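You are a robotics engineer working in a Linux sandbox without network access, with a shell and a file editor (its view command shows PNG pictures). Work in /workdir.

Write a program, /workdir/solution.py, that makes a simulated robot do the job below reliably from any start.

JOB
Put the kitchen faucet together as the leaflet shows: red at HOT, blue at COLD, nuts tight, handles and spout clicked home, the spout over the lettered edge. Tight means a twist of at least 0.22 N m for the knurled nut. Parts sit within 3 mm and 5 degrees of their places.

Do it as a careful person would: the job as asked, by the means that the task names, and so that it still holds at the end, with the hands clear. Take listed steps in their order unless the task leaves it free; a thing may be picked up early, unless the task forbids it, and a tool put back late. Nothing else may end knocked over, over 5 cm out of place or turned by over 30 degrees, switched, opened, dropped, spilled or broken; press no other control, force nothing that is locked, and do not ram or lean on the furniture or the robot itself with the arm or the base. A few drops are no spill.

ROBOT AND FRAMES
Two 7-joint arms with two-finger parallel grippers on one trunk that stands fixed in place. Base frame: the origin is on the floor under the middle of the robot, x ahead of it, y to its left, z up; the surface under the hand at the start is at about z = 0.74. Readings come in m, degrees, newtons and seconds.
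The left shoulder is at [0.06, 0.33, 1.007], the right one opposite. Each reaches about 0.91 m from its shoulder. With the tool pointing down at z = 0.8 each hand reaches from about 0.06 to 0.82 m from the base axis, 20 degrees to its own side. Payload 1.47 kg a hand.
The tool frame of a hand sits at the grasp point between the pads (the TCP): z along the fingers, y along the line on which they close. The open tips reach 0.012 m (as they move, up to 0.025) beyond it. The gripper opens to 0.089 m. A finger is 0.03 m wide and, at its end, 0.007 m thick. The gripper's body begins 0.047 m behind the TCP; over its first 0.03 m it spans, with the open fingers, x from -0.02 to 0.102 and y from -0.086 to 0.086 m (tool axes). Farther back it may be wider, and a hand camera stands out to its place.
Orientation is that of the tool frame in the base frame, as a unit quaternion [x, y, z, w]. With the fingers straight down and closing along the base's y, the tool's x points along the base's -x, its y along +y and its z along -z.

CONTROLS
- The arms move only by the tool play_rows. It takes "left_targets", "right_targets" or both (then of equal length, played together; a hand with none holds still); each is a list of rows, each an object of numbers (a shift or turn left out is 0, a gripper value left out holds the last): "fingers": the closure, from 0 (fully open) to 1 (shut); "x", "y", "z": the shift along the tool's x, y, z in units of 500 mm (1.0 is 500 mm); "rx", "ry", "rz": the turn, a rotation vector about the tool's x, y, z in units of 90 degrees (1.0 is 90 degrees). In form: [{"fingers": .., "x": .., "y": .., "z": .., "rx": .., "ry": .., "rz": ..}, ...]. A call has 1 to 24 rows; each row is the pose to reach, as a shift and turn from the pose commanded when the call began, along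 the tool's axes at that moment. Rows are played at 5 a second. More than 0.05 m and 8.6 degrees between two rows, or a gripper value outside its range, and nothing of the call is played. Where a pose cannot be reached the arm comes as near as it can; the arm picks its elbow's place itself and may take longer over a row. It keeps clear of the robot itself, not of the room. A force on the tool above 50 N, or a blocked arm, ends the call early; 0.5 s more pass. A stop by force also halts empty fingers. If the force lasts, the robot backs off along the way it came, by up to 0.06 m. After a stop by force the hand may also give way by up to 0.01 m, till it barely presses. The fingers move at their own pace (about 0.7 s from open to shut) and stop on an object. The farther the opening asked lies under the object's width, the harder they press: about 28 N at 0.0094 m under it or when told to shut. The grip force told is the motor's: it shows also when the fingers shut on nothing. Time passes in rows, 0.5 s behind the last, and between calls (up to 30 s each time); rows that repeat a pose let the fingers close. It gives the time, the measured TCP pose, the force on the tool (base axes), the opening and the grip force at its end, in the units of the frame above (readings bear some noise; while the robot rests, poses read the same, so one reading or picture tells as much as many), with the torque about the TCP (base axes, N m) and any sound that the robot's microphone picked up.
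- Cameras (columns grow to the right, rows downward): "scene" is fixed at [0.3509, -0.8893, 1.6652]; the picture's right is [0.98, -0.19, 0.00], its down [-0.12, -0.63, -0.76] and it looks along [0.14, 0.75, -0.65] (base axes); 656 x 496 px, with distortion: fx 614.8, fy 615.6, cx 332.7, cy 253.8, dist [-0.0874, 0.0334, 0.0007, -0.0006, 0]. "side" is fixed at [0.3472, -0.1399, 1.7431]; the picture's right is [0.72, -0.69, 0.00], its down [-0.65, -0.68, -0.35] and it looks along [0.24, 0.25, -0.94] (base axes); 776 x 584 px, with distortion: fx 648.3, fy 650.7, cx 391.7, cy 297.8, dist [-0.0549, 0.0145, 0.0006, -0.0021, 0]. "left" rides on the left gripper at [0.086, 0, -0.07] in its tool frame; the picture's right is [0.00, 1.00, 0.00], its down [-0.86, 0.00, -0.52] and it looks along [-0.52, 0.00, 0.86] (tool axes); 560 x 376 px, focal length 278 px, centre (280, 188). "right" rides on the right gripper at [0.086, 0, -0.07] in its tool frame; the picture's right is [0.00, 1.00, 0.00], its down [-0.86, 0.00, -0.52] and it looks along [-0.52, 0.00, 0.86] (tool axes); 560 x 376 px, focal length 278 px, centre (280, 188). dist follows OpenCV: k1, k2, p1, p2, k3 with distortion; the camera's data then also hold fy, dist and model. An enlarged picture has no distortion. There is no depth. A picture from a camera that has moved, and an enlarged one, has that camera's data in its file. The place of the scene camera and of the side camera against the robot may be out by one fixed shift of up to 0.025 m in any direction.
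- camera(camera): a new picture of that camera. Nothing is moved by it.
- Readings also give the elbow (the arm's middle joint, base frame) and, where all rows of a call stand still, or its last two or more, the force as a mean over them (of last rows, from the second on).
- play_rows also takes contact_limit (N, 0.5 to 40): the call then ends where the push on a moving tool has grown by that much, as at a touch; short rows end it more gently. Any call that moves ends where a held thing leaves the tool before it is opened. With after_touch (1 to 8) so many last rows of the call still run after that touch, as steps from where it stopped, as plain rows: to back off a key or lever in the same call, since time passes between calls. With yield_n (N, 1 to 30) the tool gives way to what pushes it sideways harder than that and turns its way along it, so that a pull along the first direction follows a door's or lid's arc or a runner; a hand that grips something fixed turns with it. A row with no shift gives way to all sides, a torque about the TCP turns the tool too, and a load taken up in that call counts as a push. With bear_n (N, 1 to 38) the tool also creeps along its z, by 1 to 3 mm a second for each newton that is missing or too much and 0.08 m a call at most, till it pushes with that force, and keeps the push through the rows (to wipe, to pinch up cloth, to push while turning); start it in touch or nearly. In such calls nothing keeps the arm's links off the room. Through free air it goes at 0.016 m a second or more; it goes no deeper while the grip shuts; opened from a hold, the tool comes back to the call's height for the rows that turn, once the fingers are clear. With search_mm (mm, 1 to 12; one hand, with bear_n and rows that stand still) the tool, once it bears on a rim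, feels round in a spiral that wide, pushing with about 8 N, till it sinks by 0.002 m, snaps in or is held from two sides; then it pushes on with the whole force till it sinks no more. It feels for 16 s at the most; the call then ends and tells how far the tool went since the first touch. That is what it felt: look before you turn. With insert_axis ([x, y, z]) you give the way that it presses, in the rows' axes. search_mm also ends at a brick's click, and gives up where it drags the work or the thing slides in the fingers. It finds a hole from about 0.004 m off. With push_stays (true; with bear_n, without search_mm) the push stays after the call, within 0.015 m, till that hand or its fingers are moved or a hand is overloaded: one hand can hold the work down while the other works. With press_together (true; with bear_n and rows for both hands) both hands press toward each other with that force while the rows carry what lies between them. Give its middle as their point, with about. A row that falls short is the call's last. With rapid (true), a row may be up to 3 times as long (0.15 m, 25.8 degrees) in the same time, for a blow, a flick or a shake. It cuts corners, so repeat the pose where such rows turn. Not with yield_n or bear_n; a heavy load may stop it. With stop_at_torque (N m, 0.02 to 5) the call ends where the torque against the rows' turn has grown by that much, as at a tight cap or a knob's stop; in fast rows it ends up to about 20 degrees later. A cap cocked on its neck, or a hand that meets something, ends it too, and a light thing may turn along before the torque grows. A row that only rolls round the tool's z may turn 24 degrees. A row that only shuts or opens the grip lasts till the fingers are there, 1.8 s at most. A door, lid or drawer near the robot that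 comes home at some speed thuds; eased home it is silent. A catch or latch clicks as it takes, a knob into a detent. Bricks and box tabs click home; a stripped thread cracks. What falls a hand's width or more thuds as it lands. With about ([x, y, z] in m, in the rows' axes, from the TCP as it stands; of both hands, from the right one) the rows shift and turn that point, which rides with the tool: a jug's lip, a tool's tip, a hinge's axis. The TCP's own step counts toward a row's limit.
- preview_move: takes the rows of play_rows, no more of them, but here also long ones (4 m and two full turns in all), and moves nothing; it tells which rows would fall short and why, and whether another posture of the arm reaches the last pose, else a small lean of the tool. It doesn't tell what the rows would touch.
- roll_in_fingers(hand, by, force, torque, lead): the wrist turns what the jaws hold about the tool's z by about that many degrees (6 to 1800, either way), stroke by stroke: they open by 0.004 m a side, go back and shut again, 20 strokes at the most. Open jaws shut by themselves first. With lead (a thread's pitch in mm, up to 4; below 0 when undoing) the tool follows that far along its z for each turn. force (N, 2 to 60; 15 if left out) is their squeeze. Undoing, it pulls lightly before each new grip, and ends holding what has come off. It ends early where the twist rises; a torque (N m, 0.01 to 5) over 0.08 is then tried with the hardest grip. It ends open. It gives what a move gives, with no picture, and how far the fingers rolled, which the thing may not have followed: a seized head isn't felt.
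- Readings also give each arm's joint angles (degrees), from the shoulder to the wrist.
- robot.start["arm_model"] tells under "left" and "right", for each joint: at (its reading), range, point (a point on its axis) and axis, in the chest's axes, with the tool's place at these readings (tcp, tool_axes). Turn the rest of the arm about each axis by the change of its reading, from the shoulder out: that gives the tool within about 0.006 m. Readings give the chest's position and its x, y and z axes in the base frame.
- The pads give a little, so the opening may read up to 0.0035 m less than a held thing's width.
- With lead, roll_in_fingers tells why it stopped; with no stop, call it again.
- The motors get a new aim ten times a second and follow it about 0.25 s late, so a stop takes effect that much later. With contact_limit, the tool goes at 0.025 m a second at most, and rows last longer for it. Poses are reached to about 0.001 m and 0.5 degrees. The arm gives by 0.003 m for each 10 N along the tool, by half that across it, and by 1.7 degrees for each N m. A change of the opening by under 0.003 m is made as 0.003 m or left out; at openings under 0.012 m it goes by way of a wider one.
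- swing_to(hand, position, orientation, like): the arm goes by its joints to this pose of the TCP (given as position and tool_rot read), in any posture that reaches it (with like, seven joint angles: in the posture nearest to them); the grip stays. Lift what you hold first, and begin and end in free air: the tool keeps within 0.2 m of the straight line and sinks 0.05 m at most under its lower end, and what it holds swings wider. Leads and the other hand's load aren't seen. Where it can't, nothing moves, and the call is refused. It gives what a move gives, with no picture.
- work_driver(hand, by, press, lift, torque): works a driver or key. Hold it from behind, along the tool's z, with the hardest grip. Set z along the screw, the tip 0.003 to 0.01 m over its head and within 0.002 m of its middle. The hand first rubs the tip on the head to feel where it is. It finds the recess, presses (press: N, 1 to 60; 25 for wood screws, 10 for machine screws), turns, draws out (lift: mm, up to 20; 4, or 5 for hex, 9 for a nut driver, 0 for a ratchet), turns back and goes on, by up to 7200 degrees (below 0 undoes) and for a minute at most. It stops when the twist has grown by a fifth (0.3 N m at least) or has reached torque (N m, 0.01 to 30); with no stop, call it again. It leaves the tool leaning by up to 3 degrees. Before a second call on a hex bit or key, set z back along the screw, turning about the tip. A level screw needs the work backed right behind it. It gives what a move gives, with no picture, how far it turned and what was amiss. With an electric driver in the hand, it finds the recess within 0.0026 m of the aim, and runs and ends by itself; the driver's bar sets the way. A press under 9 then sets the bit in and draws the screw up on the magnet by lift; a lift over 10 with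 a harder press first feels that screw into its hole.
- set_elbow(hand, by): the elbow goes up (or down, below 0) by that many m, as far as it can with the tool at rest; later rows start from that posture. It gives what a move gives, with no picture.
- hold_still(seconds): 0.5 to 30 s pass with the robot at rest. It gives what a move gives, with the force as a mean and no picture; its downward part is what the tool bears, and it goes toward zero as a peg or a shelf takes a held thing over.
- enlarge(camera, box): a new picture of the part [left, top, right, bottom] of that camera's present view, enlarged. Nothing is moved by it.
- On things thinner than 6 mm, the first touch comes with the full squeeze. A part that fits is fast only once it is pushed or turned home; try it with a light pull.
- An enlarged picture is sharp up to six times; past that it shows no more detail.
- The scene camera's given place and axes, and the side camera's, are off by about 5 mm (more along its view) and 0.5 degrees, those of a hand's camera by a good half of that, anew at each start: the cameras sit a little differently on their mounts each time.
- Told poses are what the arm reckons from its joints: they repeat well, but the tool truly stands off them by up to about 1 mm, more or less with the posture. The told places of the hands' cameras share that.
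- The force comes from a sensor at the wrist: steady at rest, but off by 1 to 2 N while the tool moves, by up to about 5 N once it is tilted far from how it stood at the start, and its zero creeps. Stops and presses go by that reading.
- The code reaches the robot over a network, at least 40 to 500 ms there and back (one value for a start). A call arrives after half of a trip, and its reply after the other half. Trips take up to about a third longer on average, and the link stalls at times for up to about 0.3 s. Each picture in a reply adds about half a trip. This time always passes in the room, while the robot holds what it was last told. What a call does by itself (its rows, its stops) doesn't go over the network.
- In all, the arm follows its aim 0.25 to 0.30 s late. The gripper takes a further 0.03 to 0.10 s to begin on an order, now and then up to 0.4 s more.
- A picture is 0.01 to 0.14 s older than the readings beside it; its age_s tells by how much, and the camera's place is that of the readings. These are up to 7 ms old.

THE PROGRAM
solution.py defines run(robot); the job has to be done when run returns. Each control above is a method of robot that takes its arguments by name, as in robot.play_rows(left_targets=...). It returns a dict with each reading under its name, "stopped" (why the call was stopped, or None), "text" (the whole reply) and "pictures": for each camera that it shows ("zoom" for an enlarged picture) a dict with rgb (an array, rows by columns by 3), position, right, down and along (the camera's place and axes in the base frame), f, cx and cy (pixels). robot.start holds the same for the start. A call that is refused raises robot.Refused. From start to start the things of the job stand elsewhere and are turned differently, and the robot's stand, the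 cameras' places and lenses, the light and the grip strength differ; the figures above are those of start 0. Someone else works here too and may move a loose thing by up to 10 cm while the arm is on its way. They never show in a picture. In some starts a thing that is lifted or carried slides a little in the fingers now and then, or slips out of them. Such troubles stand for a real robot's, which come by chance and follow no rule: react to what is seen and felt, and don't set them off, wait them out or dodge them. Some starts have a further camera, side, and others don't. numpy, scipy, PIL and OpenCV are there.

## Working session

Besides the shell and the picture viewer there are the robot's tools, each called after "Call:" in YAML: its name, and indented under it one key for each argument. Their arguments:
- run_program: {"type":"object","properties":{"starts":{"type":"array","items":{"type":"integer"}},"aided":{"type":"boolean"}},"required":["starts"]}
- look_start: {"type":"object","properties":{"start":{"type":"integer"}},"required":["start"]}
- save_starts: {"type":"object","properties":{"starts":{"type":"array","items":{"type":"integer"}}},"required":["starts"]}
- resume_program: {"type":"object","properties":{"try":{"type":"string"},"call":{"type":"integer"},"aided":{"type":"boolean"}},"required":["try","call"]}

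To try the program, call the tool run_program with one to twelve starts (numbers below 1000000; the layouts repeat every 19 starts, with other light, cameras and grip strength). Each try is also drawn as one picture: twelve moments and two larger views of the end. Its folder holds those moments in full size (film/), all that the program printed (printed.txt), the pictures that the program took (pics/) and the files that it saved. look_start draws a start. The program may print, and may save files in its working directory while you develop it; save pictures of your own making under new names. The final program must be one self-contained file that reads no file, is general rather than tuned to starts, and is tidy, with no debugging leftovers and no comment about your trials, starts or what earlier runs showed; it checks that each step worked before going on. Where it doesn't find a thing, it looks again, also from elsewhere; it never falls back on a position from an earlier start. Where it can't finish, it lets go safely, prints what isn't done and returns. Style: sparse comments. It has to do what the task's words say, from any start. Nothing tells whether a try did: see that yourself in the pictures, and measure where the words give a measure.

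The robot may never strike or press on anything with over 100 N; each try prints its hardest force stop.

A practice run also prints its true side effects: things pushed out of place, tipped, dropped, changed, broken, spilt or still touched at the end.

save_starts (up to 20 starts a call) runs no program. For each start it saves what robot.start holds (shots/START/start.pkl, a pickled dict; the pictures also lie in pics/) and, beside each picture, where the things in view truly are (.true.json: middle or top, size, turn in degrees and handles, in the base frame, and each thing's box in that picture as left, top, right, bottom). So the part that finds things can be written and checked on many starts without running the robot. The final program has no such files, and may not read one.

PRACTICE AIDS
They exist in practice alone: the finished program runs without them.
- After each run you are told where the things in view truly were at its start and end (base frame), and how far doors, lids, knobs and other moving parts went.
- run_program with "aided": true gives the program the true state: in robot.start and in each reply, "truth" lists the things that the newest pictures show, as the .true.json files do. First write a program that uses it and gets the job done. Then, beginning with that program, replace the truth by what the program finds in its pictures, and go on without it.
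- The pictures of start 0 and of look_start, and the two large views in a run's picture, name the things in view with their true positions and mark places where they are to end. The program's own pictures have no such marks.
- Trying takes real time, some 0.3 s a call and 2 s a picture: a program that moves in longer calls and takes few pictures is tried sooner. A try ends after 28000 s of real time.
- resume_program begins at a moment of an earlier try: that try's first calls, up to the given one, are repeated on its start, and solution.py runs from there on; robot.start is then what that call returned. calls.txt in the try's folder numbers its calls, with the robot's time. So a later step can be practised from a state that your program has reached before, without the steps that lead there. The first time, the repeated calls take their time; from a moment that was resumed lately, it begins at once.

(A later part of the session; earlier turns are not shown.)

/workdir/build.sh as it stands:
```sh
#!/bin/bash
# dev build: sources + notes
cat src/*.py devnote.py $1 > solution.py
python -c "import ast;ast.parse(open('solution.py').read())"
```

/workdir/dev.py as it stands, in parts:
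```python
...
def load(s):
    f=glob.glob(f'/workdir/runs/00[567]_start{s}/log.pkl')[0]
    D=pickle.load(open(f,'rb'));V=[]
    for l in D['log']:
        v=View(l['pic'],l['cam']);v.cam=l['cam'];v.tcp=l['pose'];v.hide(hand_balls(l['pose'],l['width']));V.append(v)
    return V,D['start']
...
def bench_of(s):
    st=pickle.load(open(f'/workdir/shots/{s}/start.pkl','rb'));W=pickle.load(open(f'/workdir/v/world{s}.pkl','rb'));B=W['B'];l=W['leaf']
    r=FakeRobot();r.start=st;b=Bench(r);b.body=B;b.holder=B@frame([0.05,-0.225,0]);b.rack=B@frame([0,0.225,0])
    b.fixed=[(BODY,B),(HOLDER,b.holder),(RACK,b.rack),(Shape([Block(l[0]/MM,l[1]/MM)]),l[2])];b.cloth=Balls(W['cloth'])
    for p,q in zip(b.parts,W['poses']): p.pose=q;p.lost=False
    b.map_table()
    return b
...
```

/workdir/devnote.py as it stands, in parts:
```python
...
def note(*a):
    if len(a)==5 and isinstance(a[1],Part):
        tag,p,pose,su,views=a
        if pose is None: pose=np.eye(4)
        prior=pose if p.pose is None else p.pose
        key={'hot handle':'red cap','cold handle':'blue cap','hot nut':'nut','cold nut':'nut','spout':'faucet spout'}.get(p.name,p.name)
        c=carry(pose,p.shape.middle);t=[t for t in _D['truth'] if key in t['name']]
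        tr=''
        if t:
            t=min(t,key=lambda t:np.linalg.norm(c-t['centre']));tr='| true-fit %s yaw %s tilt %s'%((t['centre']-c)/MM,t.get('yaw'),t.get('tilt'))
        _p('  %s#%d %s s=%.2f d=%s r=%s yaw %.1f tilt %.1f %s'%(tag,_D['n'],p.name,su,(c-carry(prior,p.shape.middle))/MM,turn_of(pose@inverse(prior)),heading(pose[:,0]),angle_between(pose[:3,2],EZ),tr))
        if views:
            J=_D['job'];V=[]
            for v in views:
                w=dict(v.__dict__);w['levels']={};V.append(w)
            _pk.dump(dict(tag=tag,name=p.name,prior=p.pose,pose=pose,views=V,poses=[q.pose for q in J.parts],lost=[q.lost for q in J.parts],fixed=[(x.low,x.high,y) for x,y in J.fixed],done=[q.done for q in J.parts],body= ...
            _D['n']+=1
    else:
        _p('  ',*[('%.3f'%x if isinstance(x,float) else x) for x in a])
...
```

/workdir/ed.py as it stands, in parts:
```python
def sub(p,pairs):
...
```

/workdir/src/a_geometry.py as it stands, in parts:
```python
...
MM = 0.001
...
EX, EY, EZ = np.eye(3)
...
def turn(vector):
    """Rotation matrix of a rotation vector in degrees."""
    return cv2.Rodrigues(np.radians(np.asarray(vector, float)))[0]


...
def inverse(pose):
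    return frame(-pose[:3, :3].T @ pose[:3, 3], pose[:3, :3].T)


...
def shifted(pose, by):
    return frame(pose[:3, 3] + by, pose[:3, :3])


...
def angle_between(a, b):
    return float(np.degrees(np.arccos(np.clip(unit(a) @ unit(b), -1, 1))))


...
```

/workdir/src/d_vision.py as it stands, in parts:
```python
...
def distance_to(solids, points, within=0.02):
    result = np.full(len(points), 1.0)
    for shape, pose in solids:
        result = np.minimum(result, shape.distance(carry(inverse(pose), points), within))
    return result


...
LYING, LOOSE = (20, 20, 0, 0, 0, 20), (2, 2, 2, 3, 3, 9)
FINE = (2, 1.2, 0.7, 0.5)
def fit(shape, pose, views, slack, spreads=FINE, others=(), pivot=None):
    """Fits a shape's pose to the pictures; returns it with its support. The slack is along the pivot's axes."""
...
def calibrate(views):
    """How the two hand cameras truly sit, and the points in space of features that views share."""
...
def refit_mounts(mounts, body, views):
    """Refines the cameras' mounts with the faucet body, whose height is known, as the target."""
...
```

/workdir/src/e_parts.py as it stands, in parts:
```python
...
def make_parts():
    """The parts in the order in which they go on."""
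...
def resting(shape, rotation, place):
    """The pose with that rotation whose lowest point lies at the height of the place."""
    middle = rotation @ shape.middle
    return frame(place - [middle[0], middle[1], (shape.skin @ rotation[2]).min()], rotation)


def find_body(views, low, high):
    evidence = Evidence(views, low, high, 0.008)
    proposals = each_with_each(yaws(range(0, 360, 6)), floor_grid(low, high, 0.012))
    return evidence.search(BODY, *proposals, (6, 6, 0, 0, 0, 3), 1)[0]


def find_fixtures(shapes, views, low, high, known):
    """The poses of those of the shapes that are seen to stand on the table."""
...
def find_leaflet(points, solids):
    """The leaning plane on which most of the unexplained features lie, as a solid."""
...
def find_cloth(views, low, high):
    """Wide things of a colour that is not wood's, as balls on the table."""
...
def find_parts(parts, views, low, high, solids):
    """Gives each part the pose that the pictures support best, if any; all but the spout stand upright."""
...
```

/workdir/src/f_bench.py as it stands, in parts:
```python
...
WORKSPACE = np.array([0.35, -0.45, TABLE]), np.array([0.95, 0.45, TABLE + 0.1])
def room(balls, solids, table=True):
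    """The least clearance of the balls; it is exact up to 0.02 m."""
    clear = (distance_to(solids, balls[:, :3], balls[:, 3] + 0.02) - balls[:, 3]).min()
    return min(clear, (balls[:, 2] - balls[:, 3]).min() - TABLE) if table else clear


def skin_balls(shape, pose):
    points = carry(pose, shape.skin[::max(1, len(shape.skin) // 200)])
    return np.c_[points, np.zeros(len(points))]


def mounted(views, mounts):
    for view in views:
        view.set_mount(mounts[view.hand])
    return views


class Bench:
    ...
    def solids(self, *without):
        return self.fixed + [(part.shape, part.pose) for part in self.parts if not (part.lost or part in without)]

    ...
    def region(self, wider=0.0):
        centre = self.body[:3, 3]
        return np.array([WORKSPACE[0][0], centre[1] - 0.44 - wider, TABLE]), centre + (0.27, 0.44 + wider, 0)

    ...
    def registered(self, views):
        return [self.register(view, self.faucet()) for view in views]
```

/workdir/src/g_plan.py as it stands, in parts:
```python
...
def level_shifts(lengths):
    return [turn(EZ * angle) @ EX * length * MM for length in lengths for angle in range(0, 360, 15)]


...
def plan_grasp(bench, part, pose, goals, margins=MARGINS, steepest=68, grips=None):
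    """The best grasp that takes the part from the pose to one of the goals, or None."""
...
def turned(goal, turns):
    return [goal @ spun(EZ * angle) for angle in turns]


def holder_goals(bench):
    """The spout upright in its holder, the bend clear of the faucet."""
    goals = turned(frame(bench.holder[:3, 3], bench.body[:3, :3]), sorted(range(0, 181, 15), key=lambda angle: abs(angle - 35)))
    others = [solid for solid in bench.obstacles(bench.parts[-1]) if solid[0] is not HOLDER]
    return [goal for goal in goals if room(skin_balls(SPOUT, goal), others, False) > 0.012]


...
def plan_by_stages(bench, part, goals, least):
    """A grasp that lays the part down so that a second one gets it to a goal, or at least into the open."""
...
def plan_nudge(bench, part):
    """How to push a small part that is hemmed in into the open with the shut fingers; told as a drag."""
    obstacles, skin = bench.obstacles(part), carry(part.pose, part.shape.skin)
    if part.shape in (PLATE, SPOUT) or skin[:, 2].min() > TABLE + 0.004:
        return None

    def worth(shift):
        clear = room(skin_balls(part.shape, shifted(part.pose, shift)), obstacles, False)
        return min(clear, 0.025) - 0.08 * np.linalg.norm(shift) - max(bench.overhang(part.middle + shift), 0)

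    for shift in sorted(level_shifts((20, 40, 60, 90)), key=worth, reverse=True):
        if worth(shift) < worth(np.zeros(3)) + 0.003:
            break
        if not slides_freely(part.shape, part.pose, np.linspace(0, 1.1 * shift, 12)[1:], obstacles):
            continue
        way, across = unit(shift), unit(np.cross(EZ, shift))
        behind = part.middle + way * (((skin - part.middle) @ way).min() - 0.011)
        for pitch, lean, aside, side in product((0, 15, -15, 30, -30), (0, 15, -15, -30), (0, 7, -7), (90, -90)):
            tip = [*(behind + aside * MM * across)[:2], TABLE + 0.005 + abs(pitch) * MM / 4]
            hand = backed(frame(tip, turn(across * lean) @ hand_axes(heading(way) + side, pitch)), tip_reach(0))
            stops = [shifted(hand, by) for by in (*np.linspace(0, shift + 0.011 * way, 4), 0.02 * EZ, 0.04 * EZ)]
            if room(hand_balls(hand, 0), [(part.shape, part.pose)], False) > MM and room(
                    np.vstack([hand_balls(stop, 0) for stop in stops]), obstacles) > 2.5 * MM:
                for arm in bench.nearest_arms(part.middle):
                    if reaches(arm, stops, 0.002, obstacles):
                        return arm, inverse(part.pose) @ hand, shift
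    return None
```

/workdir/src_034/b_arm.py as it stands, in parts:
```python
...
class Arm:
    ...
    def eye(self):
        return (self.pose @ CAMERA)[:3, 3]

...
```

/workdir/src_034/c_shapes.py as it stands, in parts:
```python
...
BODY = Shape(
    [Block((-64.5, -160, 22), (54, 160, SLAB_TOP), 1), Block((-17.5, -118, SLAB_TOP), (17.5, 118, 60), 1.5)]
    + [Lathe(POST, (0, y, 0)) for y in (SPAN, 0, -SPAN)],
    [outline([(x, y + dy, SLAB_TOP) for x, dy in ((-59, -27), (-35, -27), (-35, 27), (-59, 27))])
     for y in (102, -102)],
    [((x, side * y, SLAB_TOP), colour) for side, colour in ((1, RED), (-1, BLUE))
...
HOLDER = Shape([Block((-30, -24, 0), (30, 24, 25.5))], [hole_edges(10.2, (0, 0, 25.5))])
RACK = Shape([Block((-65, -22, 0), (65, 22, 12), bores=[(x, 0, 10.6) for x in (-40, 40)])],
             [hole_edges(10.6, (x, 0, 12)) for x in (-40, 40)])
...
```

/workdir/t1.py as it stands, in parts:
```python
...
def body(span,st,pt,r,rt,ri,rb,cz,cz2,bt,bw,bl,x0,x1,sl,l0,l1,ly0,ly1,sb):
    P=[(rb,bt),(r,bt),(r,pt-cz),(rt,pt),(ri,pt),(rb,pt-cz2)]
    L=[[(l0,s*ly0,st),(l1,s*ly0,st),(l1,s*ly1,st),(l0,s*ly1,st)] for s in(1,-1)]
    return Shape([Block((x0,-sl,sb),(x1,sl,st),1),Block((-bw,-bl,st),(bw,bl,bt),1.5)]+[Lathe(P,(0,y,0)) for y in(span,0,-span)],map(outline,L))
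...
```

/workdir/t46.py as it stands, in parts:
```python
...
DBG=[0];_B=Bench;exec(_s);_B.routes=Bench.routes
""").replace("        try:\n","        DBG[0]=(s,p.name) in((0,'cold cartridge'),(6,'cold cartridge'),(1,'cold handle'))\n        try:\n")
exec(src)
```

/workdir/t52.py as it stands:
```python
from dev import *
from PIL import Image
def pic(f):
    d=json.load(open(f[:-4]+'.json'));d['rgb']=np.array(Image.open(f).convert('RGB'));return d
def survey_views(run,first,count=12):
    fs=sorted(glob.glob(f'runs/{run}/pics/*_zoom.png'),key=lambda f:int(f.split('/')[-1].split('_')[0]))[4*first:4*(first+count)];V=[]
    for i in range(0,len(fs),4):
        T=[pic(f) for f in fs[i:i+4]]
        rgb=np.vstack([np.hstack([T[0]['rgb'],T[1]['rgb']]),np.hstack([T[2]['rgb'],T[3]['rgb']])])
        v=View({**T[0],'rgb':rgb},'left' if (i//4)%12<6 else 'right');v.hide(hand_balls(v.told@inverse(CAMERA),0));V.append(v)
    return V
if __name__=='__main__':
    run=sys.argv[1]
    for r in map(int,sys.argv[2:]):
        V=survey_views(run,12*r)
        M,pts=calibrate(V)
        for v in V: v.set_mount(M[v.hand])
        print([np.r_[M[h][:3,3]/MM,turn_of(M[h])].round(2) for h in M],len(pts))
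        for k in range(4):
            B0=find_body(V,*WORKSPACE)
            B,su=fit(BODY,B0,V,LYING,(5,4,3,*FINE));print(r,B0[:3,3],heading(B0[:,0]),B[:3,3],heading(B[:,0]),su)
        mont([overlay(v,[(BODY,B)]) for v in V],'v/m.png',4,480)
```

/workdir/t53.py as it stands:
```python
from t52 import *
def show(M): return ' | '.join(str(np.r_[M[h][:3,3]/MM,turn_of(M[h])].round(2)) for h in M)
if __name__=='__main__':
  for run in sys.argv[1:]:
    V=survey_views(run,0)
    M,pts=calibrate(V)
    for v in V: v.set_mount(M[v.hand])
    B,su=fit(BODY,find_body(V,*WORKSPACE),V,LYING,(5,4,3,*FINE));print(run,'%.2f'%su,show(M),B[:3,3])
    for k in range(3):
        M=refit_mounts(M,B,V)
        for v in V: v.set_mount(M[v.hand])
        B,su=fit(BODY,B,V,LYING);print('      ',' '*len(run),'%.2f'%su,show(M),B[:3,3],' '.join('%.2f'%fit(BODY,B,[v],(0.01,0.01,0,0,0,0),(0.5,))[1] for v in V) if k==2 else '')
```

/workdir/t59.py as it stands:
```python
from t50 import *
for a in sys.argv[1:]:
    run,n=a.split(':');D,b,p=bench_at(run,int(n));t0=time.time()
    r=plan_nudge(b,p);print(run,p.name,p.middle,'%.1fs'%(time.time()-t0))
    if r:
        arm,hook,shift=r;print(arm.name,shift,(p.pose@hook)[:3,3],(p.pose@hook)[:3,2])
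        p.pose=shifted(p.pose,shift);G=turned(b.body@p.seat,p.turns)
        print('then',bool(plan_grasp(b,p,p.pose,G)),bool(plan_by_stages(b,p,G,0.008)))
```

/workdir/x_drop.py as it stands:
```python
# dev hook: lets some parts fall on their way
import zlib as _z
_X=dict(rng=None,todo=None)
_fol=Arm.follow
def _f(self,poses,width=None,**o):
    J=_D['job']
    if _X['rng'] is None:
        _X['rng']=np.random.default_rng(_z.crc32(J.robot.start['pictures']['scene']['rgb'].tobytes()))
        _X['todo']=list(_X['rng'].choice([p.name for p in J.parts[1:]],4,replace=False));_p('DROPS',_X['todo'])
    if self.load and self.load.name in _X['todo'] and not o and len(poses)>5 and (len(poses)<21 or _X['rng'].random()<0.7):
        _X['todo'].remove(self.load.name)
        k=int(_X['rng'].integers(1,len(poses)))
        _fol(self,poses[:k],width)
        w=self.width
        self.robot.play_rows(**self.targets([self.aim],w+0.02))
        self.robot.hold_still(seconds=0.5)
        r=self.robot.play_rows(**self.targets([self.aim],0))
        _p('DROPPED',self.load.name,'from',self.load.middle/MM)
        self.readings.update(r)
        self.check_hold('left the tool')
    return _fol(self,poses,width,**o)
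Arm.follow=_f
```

```bash
cd /workdir; python - <<'E'
from ed import sub
sub('src/g_plan.py',[("- 0.08 * np.linalg.norm(shift)","- 0.05 * np.linalg.norm(shift)"),("level_shifts((20, 40, 60, 90))","level_shifts((20, 40, 60, 90, 120))")])
E
python t59.py 034_start82:10 033_start76:21
cat > t60.py <<'E'
from t50 import *
# random resting places near solids: how often can the part be gripped, staged or nudged
rng=np.random.default_rng(int(sys.argv[1]))
import collections;C=collections.Counter()
for it in range(int(sys.argv[2])):
    s=int(rng.integers(19));b=bench_of(s);k=int(rng.choice([1,2,3,4,5,6,7]));p=b.parts[k]
    for q in b.parts[:k]: q.pose=b.body@q.seat;q.done=True
    b.parts[-1].pose=holder_goals(b)[0]
    while True:
        lean=p.leans[int(rng.integers(len(p.leans)))]
        at=b.body[:3,3]+np.r_[rng.uniform(-.15,.15),rng.uniform(-.3,.3),0]
        pose=resting(p.shape,turn(EZ*rng.uniform(0,360))@lean,at)
        r=room(skin_balls(p.shape,pose),b.solids(p),False)
        if 0<r<0.006 and distance_to(b.fixed[:1],np.array([at+0.035*EZ]))[0]>0: break
    p.pose=pose;G=turned(b.body@p.seat,p.turns);t0=time.time();log=[]
    for j in range(3):
        if plan_grasp(b,p,p.pose,G): log.append('grasp');break
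        if plan_by_stages(b,p,G,0.008): log.append('stage');break
        n=plan_nudge(b,p)
        if not n: log.append('NONE');break
        log.append('nudge');p.pose=shifted(p.pose,n[2])
    C[tuple(log)]+=1
    if log[-1] not in('grasp','stage'): print(s,p.name,(at-b.body[:3,3]).round(3),'%.0f'%angle_between(pose[:3,2],EZ),log,'%.0fs'%(time.time()-t0),flush=True)
print(C)
E
(timeout 520 python t60.py 0 40 > o1.txt 2>&1 & timeout 520 python t60.py 1 40 > o2.txt 2>&1; wait); cat o1.txt o2.txt
```

```text
034_start82 hot cartridge [0.654  0.1132 0.7522] 0.1s
left [-0.12  0.    0.  ] [0.6944 0.1195 0.7722] [-0.     -0.2588 -0.9659]
then True True
033_start76 cold cartridge [0.7646 0.2159 0.7546] 1.3s
left [0.052 0.03  0.   ] [0.7247 0.2082 0.7722] [ 0.1294 -0.2241 -0.9659]
then False True
16 cold nut [0.07  0.069 0.   ] 180 ['NONE'] 19s
11 cold nut [ 0.104 -0.213  0.   ] 180 ['NONE'] 13s
0 collar [ 0.024 -0.184  0.   ] 90 ['NONE'] 139s
13 hot nut [0.08  0.042 0.   ] 90 ['NONE'] 24s
18 hot nut [ 0.063 -0.11   0.   ] 180 ['NONE'] 22s
9 cold cartridge [0.023 0.177 0.   ] 82 ['NONE'] 13s
4 cold nut [ 0.068 -0.014  0.   ] 0 ['NONE'] 23s
8 cold nut [-0.065 -0.112  0.   ] 0 ['NONE'] 34s
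3 collar [ 0.104 -0.225  0.   ] 0 ['NONE'] 135s
5 cold nut [0.07  0.061 0.   ] 90 ['NONE'] 38s
7 cold nut [0.063 0.134 0.   ] 0 ['NONE'] 27s
4 hot nut [-0.066  0.091  0.   ] 180 ['NONE'] 27s
```

```bash
cd /workdir; cat > t61.py <<'E'
from t53 import *
for run in sys.argv[1:]:
    s=int(run.split('start')[1])%19;st=pickle.load(open(f'shots/{s}/start.pkl','rb'))
    b=bench_of(s);V=survey_views(run,0);b.parts=make_parts()
    M,pts=calibrate(V)
    B=fit(BODY,find_body(mounted(V,M),*WORKSPACE),V,LYING,(5,4,3,*FINE))[0]
    M=refit_mounts(M,B,V);b.body,su=fit(BODY,B,mounted(V,M),LYING)
    for reg in (0,1):
        if reg: V=b.registered(V)
        low,high=b.region();cloth=find_cloth(V,low,high);fx=[(BODY,b.body),*find_leaflet(pts,[(BODY,b.body)])]
        F=find_fixtures((HOLDER,RACK),V,low,high,[*fx,(cloth,np.eye(4))]);fx+=F.items()
        P=make_parts();find_parts(P,V,low,high,fx)
        txt=f'{run} {reg} {su:.2f} {len(F)} hold {((inverse(b.body)@F[HOLDER])[:2,3]/MM).round(1)} |'
        for p in P:
            if p.lost: txt+=' MISS';continue
            key={'hot handle':'red cap','cold handle':'blue cap','hot nut':'nut','cold nut':'nut','spout':'faucet spout'}.get(p.name,p.name)
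            e=min([np.linalg.norm(p.middle-t['centre']) for t in st['truth'] if key in t['name']]+[9])/MM
            txt+=' %.1f(%.2f)'%(e,fit(p.shape,p.pose,V,LYING,FINE[2:],fx)[1])
        print(txt.replace('(0.','(.'),flush=True)
E
(python t61.py 034_start84 034_start79 034_start81 034_start82 > o1.txt 2>&1 & python t61.py 034_start83 034_start85 034_start86 034_start87 > o2.txt 2>&1; wait); cat o1.txt o2.txt
```

```text
Traceback (most recent call last):
  File "/workdir/t61.py", line 17, in <module>
    e=min([np.linalg.norm(p.middle-t['centre']) for t in st['truth'] if key in t['name']]+[9])/MM
                                                         ~~^^^^^^^^^
KeyError: 'truth'
Traceback (most recent call last):
  File "/workdir/t61.py", line 17, in <module>
    e=min([np.linalg.norm(p.middle-t['centre']) for t in st['truth'] if key in t['name']]+[9])/MM
                                                         ~~^^^^^^^^^
KeyError: 'truth'
```

```bash
cd /workdir; sed -i "s/st=pickle.load(open(f'shots\/{s}\/start.pkl','rb'))/st=load2(s)[1]/" t61.py
(python t61.py 034_start84 034_start79 034_start81 034_start82 > o1.txt 2>&1 & python t61.py 034_start83 034_start85 034_start86 034_start87 > o2.txt 2>&1; wait); cat o1.txt o2.txt
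```

```text
034_start84 0 0.21 1 hold [  50.4 -225.6] | 1.3(.14) 3.3(.16) 1.9(.23) 3.4(.11) 3.3(.12) MISS 1.4(.19) MISS 7.2(.20)
034_start84 1 0.21 2 hold [  50.4 -225.4] | 1.2(.31) 3.2(.29) 2.0(.33) 2.0(.17) 2.6(.17) 0.9(.14) 1.6(.22) 1.5(.20) 7.4(.24)
034_start79 0 0.30 2 hold [  50.1 -225.6] | 1.2(.39) 0.8(.40) 1.0(.43) 1.1(.27) 1.5(.26) 1.3(.22) 1.3(.21) 1.3(.32) 0.5(.27)
034_start79 1 0.30 2 hold [  50.  -225.2] | 1.2(.43) 1.0(.44) 1.0(.47) 1.1(.29) 1.7(.25) 1.3(.26) 1.6(.24) 1.4(.37) 0.7(.29)
034_start81 0 0.31 2 hold [  50.  -224.5] | 1.6(.35) 0.9(.39) 1.3(.40) 0.9(.26) 2.0(.26) 0.9(.15) 0.6(.19) 2.0(.36) 0.9(.26)
034_start81 1 0.31 2 hold [  50.  -224.6] | 1.6(.40) 1.0(.44) 1.4(.45) 0.8(.28) 1.9(.26) 0.9(.17) 0.7(.23) 1.9(.40) 0.8(.28)
034_start82 0 0.32 2 hold [  50.3 -225.6] | 0.8(.42) 0.3(.39) 0.5(.37) 0.6(.36) 1.1(.32) 0.7(.20) 0.6(.27) 1.0(.40) 1.1(.34)
034_start82 1 0.32 2 hold [  50.2 -225.5] | 0.9(.44) 0.5(.42) 0.7(.40) 0.6(.36) 1.2(.31) 0.8(.20) 0.6(.27) 1.0(.38) 1.1(.36)
034_start83 0 0.30 2 hold [  50.1 -224.7] | 0.1(.37) 0.5(.36) 0.6(.42) 0.6(.27) 0.3(.29) 0.7(.21) 0.5(.27) 0.5(.37) 1.2(.30)
034_start83 1 0.30 2 hold [  50.1 -224.8] | 0.1(.39) 0.4(.42) 0.6(.43) 0.4(.29) 0.3(.30) 0.7(.23) 0.5(.28) 0.6(.39) 1.2(.31)
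034_start85 0 0.29 2 hold [  50.3 -225.8] | 0.2(.35) 0.7(.45) 0.6(.47) 0.8(.31) 0.4(.29) 0.8(.21) 1.5(.24) 0.7(.36) 1.8(.28)
034_start85 1 0.29 2 hold [  50.3 -225.6] | 0.2(.37) 0.8(.45) 0.4(.47) 0.3(.33) 0.7(.31) 0.8(.25) 1.3(.27) 0.8(.39) 1.6(.29)
034_start86 0 0.30 2 hold [  49.9 -223.2] | 0.6(.29) 0.6(.38) 0.9(.36) 1.1(.33) 1.1(.31) 1.1(.16) 0.7(.18) 0.4(.31) 7.9(.14)
034_start86 1 0.30 2 hold [  50.  -224.6] | 0.6(.31) 0.7(.38) 1.1(.41) 1.2(.25) 1.1(.29) 0.7(.17) 0.2(.21) 0.3(.35) 1.0(.19)
034_start87 0 0.31 2 hold [  50.3 -224.6] | 0.4(.36) 0.5(.46) 0.8(.42) 0.8(.28) 1.4(.27) 1.3(.19) 0.7(.21) 1.0(.33) 1.8(.23)
034_start87 1 0.31 2 hold [  50.3 -225. ] | 0.5(.35) 0.6(.45) 0.6(.38) 1.5(.25) 0.8(.23) 1.3(.20) 0.7(.22) 1.0(.34) 1.9(.23)
```

```bash
cd /workdir; ./build.sh x_drop.py && echo built
```

```text
built
```

Call:
run_program:
  starts: [82,84,86,76,88,89,90,91]
  aided: true

```text
start 82: the program ran to its end; ended at 3125 s after 1504 calls; force stops 0; side effects: none; picture: runs/035_start82/film.png
truly, at the start (base frame, m): deck plate middle [0.532, -0.042, 0.748], turned -83.0 degrees; hot cartridge middle [0.689, 0.117, 0.768], turned -150.0 degrees; cold cartridge middle [0.797, 0.134, 0.768], turned 89.0 degrees; spout collar middle [0.461, 0.161, 0.752], turned 165.0 degrees; knurled nut middle [0.542, 0.17, 0.75], turned -154.0 degrees; red capped handle middle [0.423, -0.059, 0.757], turned -173.0 degrees; knurled nut middle [0.444, 0.051, 0.75], turned 100.0 degrees; blue capped handle middle [0.501, -0.326, 0.757], turned -74.0 degrees; faucet spout middle [0.671, -0.32, 0.761], turned 48.0 degrees
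truly, at the end (base frame, m): deck plate middle [0.65, -0.07, 0.798], turned -90.0 degrees; hot cartridge middle [0.65, 0.032, 0.83], turned -152.0 degrees; cold cartridge middle [0.65, -0.172, 0.83], turned 92.0 degrees; spout collar middle [0.461, 0.161, 0.752], turned 165.0 degrees; knurled nut middle [0.639, -0.119, 0.816], turned -155.0 degrees; red capped handle middle [0.423, -0.059, 0.757], turned -173.0 degrees; knurled nut middle [0.65, 0.032, 0.827], turned 103.0 degrees; blue capped handle middle [0.501, -0.326, 0.757], turned -74.0 degrees; faucet spout middle [0.652, -0.293, 0.837], turned -90.0 degrees; folded blue t-shirt middle [0.614, -0.553, 0.769], turned -90.0 degrees; folded blue t-shirt middle [0.607, -0.55, 0.749], turned -92.0 degrees
the hot cartridge slipped out of the fingers
the cold nut slipped out of the fingers
the cold nut needs another look before it can be gripped
the cold nut needs another look before it can be gripped
the cold nut is nowhere to be seen
not done: cold nut, hot handle, cold handle, collar, spout

start 84: the program ran to its end; ended at 907 s after 566 calls; force stops 0; side effects: none; picture: runs/035_start84/film.png
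truly, at the start (base frame, m): deck plate middle [0.537, -0.018, 0.748], turned -88.0 degrees; hot cartridge middle [0.798, 0.148, 0.768], turned 125.0 degrees; cold cartridge middle [0.75, 0.022, 0.768], turned 154.0 degrees; spout collar middle [0.425, -0.024, 0.752], turned -114.0 degrees; knurled nut middle [0.474, 0.182, 0.75], turned 23.0 degrees; red capped handle middle [0.435, -0.201, 0.757], turned 159.0 degrees; knurled nut middle [0.424, 0.063, 0.75], turned 23.0 degrees; blue capped handle middle [0.485, -0.299, 0.757], turned -86.0 degrees; faucet spout middle [0.639, -0.296, 0.755], turned -7.0 degrees
truly, at the end (base frame, m): deck plate middle [0.537, -0.018, 0.748], turned -88.0 degrees; hot cartridge middle [0.798, 0.148, 0.768], turned 125.0 degrees; cold cartridge middle [0.75, 0.022, 0.768], turned 154.0 degrees; spout collar middle [0.425, -0.024, 0.752], turned -114.0 degrees; knurled nut middle [0.474, 0.182, 0.75], turned 23.0 degrees; red capped handle middle [0.435, -0.201, 0.757], turned 159.0 degrees; knurled nut middle [0.424, 0.063, 0.75], turned 23.0 degrees; blue capped handle middle [0.485, -0.299, 0.757], turned -86.0 degrees; faucet spout middle [0.692, -0.299, 0.755], turned -12.0 degrees; folded blue t-shirt middle [0.611, -0.551, 0.769], turned -89.0 degrees; folded blue t-shirt middle [0.607, -0.548, 0.749], turned -91.0 degrees
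the spout slipped out of the fingers
the spout is nowhere to be seen
not done: deck plate, hot cartridge, cold cartridge, hot nut, cold nut, hot handle, cold handle, collar, spout

start 86: the program ran to its end; ended at 1131 s after 660 calls; force stops 0; side effects: fc cartridge hot on the floor; picture: runs/035_start86/film.png
truly, at the start (base frame, m): deck plate middle [0.581, 0.118, 0.748], turned -82.0 degrees; hot cartridge middle [0.689, 0.26, 0.768], turned -108.0 degrees; cold cartridge middle [0.779, 0.057, 0.768], turned 50.0 degrees; spout collar middle [0.488, 0.044, 0.752], turned -43.0 degrees; knurled nut middle [0.475, 0.238, 0.75], turned 64.0 degrees; red capped handle middle [0.476, -0.155, 0.757], turned 133.0 degrees; knurled nut middle [0.475, 0.12, 0.75], turned -115.0 degrees; blue capped handle middle [0.573, -0.133, 0.757], turned -162.0 degrees; faucet spout middle [0.608, -0.049, 0.763], turned 39.0 degrees
truly, at the end (base frame, m): deck plate middle [0.701, 0.08, 0.798], turned -90.0 degrees; hot cartridge middle [0.797, 0.529, 0.014], turned -36.0 degrees; cold cartridge middle [0.779, 0.057, 0.768], turned 50.0 degrees; spout collar middle [0.488, 0.044, 0.752], turned -43.0 degrees; knurled nut middle [0.475, 0.238, 0.75], turned 64.0 degrees; red capped handle middle [0.476, -0.155, 0.757], turned 133.0 degrees; knurled nut middle [0.475, 0.12, 0.75], turned -115.0 degrees; blue capped handle middle [0.573, -0.135, 0.757], turned -163.0 degrees; faucet spout middle [0.75, -0.193, 0.837], turned 0.0 degrees
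the spout slipped out of the fingers
the hot cartridge slipped out of the fingers
the hot cartridge is nowhere to be seen
not done: hot cartridge, cold cartridge, hot nut, cold nut, hot handle, cold handle, collar, spout

start 76: the program ran to its end; ended at 2810 s after 1309 calls; force stops 0; side effects: none; picture: runs/035_start76/film.png
truly, at the start (base frame, m): deck plate middle [0.537, 0.049, 0.748], turned -94.0 degrees; hot cartridge middle [0.535, 0.218, 0.768], turned -162.0 degrees; cold cartridge middle [0.782, 0.247, 0.768], turned -164.0 degrees; spout collar middle [0.415, 0.086, 0.752], turned 124.0 degrees; knurled nut middle [0.482, 0.282, 0.75], turned -178.0 degrees; red capped handle middle [0.448, -0.128, 0.757], turned -95.0 degrees; knurled nut middle [0.439, 0.205, 0.75], turned -66.0 degrees; blue capped handle middle [0.506, -0.203, 0.757], turned 180.0 degrees; faucet spout middle [0.579, -0.085, 0.779], turned 58.0 degrees
truly, at the end (base frame, m): deck plate middle [0.65, 0.029, 0.798], turned -90.0 degrees; hot cartridge middle [0.65, 0.132, 0.83], turned 86.0 degrees; cold cartridge middle [0.65, -0.072, 0.83], turned -149.0 degrees; spout collar middle [0.65, 0.031, 0.818], turned 118.0 degrees; knurled nut middle [0.65, 0.132, 0.827], turned 173.0 degrees; red capped handle middle [0.65, 0.132, 0.857], turned -90.0 degrees; knurled nut middle [0.65, -0.072, 0.827], turned 85.0 degrees; blue capped handle middle [0.65, -0.072, 0.857], turned -180.0 degrees; faucet spout middle [0.605, 0.029, 0.9], turned -89.0 degrees; folded blue t-shirt middle [0.611, -0.45, 0.769], turned -89.0 degrees; folded blue t-shirt middle [0.607, -0.448, 0.749], turned -91.0 degrees
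the spout slipped out of the fingers
the spout cannot be made out in the hand
the deck plate has shifted
the hot cartridge slipped out of the fingers
the cold cartridge slipped out of the fingers
the hot nut is not where it was
the cold nut slipped out of the fingers
the faucet is together

start 88: the program ran to its end; ended at 2066 s after 1081 calls; force stops 0; side effects: none; picture: runs/035_start88/film.png
truly, at the start (base frame, m): deck plate middle [0.543, -0.152, 0.748], turned 92.0 degrees; hot cartridge middle [0.721, -0.089, 0.768], turned 133.0 degrees; cold cartridge middle [0.709, 0.147, 0.768], turned -147.0 degrees; spout collar middle [0.457, -0.099, 0.752], turned 112.0 degrees; knurled nut middle [0.512, 0.065, 0.75], turned 93.0 degrees; red capped handle middle [0.444, -0.274, 0.757], turned -27.0 degrees; knurled nut middle [0.433, 0.045, 0.75], turned 126.0 degrees; blue capped handle middle [0.478, -0.373, 0.757], turned -127.0 degrees; faucet spout middle [0.706, -0.279, 0.777], turned 152.0 degrees
truly, at the end (base frame, m): deck plate middle [0.65, -0.119, 0.798], turned 90.0 degrees; hot cartridge middle [0.65, -0.019, 0.83], turned 133.0 degrees; cold cartridge middle [0.65, -0.222, 0.83], turned -151.0 degrees; spout collar middle [0.65, -0.12, 0.818], turned -5.0 degrees; knurled nut middle [0.65, -0.222, 0.827], turned 92.0 degrees; red capped handle middle [0.65, -0.019, 0.857], turned 1.0 degrees; knurled nut middle [0.65, -0.018, 0.827], turned 101.0 degrees; blue capped handle middle [0.65, -0.222, 0.857], turned 180.0 degrees; faucet spout middle [0.604, -0.12, 0.9], turned -90.0 degrees; folded blue t-shirt middle [0.611, -0.601, 0.769], turned -88.0 degrees; folded blue t-shirt middle [0.606, -0.599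, 0.749], turned -91.0 degrees
the hot nut slipped out of the fingers
the cold handle slipped out of the fingers
the collar slipped out of the fingers
the faucet is together

start 89: the program ran to its end; ended at 1133 s after 679 calls; force stops 0; side effects: none; picture: runs/035_start89/film.png
truly, at the start (base frame, m): deck plate middle [0.574, -0.002, 0.748], turned -94.0 degrees; hot cartridge middle [0.808, 0.291, 0.768], turned -33.0 degrees; cold cartridge middle [0.776, 0.219, 0.768], turned -70.0 degrees; spout collar middle [0.627, -0.211, 0.752], turned -23.0 degrees; knurled nut middle [0.585, 0.185, 0.75], turned 116.0 degrees; red capped handle middle [0.487, -0.127, 0.757], turned 179.0 degrees; knurled nut middle [0.479, 0.141, 0.75], turned 88.0 degrees; blue capped handle middle [0.523, -0.209, 0.757], turned 116.0 degrees; faucet spout middle [0.719, -0.12, 0.777], turned 129.0 degrees
truly, at the end (base frame, m): deck plate middle [0.7, 0.03, 0.798], turned -90.0 degrees; hot cartridge middle [0.7, 0.132, 0.83], turned -27.0 degrees; cold cartridge middle [0.811, 0.163, 0.754], turned -167.0 degrees; spout collar middle [0.623, -0.215, 0.752], turned -21.0 degrees; knurled nut middle [0.585, 0.185, 0.75], turned 116.0 degrees; red capped handle middle [0.487, -0.127, 0.757], turned 179.0 degrees; knurled nut middle [0.479, 0.141, 0.75], turned 88.0 degrees; blue capped handle middle [0.523, -0.209, 0.757], turned 116.0 degrees; faucet spout middle [0.775, -0.237, 0.836], turned 30.0 degrees; folded blue t-shirt middle [0.662, -0.45, 0.769], turned -89.0 degrees
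the spout slipped out of the fingers
the hot cartridge slipped out of the fingers
the cold cartridge slipped out of the fingers
the cold cartridge needs another look before it can be gripped
the cold cartridge needs another look before it can be gripped
the cold cartridge needs another look before it can be gripped
the cold cartridge cannot be gripped as it lies
not done: cold cartridge, hot nut, cold nut, hot handle, cold handle, collar, spout

start 90: the program ran to its end; ended at 2233 s after 1212 calls; force stops 0; side effects: fc handle cold on the floor; picture: runs/035_start90/film.png
truly, at the start (base frame, m): deck plate middle [0.539, -0.138, 0.748], turned -84.0 degrees; hot cartridge middle [0.736, 0.114, 0.768], turned 84.0 degrees; cold cartridge middle [0.697, 0.01, 0.768], turned -30.0 degrees; spout collar middle [0.588, -0.357, 0.752], turned 128.0 degrees; knurled nut middle [0.494, 0.077, 0.75], turned -33.0 degrees; red capped handle middle [0.443, -0.288, 0.757], turned -107.0 degrees; knurled nut middle [0.453, -0.001, 0.75], turned 132.0 degrees; blue capped handle middle [0.488, -0.404, 0.757], turned 80.0 degrees; faucet spout middle [0.767, -0.351, 0.765], turned 178.0 degrees
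truly, at the end (base frame, m): deck plate middle [0.65, -0.17, 0.798], turned -90.0 degrees; hot cartridge middle [0.649, -0.068, 0.83], turned 86.0 degrees; cold cartridge middle [0.65, -0.272, 0.83], turned -36.0 degrees; spout collar middle [0.588, -0.358, 0.752], turned 129.0 degrees; knurled nut middle [0.65, -0.272, 0.827], turned -58.0 degrees; red capped handle middle [0.649, -0.068, 0.857], turned 1.0 degrees; knurled nut middle [0.65, -0.068, 0.827], turned 125.0 degrees; blue capped handle middle [0.097, -0.761, 0.019], turned 17.0 degrees; faucet spout middle [0.659, -0.424, 0.835], turned -56.0 degrees
the spout slipped out of the fingers
the cold nut slipped out of the fingers
the hot handle slipped out of the fingers
the cold handle slipped out of the fingers
the cold handle is nowhere to be seen
not done: cold handle, collar, spout

start 91: the program ran to its end; ended at 2384 s after 1155 calls; force stops 0; side effects: none; picture: runs/035_start91/film.png
truly, at the start (base frame, m): deck plate middle [0.543, -0.141, 0.748], turned -91.0 degrees; hot cartridge middle [0.711, 0.057, 0.768], turned 111.0 degrees; cold cartridge middle [0.464, -0.036, 0.768], turned -79.0 degrees; spout collar middle [0.412, -0.106, 0.752], turned -114.0 degrees; knurled nut middle [0.493, 0.12, 0.75], turned -73.0 degrees; red capped handle middle [0.436, -0.282, 0.757], turned -93.0 degrees; knurled nut middle [0.409, 0.044, 0.75], turned -4.0 degrees; blue capped handle middle [0.467, -0.374, 0.757], turned -172.0 degrees; faucet spout middle [0.559, -0.234, 0.767], turned 0.0 degrees
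truly, at the end (base frame, m): deck plate middle [0.65, -0.12, 0.798], turned -90.0 degrees; hot cartridge middle [0.65, -0.019, 0.83], turned -4.0 degrees; cold cartridge middle [0.649, -0.222, 0.83], turned -78.0 degrees; spout collar middle [0.651, -0.119, 0.818], turned -117.0 degrees; knurled nut middle [0.65, -0.222, 0.827], turned -74.0 degrees; red capped handle middle [0.65, -0.019, 0.857], turned -90.0 degrees; knurled nut middle [0.65, -0.018, 0.827], turned -8.0 degrees; blue capped handle middle [0.649, -0.222, 0.857], turned 180.0 degrees; faucet spout middle [0.604, -0.12, 0.9], turned -91.0 degrees; faucet leaflet middle [0.909, -0.143, 0.873], turned -80.0 degrees
the hot cartridge slipped out of the fingers
the cold cartridge slipped out of the fingers
the hot nut slipped out of the fingers
the hot handle slipped out of the fingers
the cold handle slipped out of the fingers
no clear way for the right hand
no clear way for the right hand
no clear way for the right hand
the faucet is together
```

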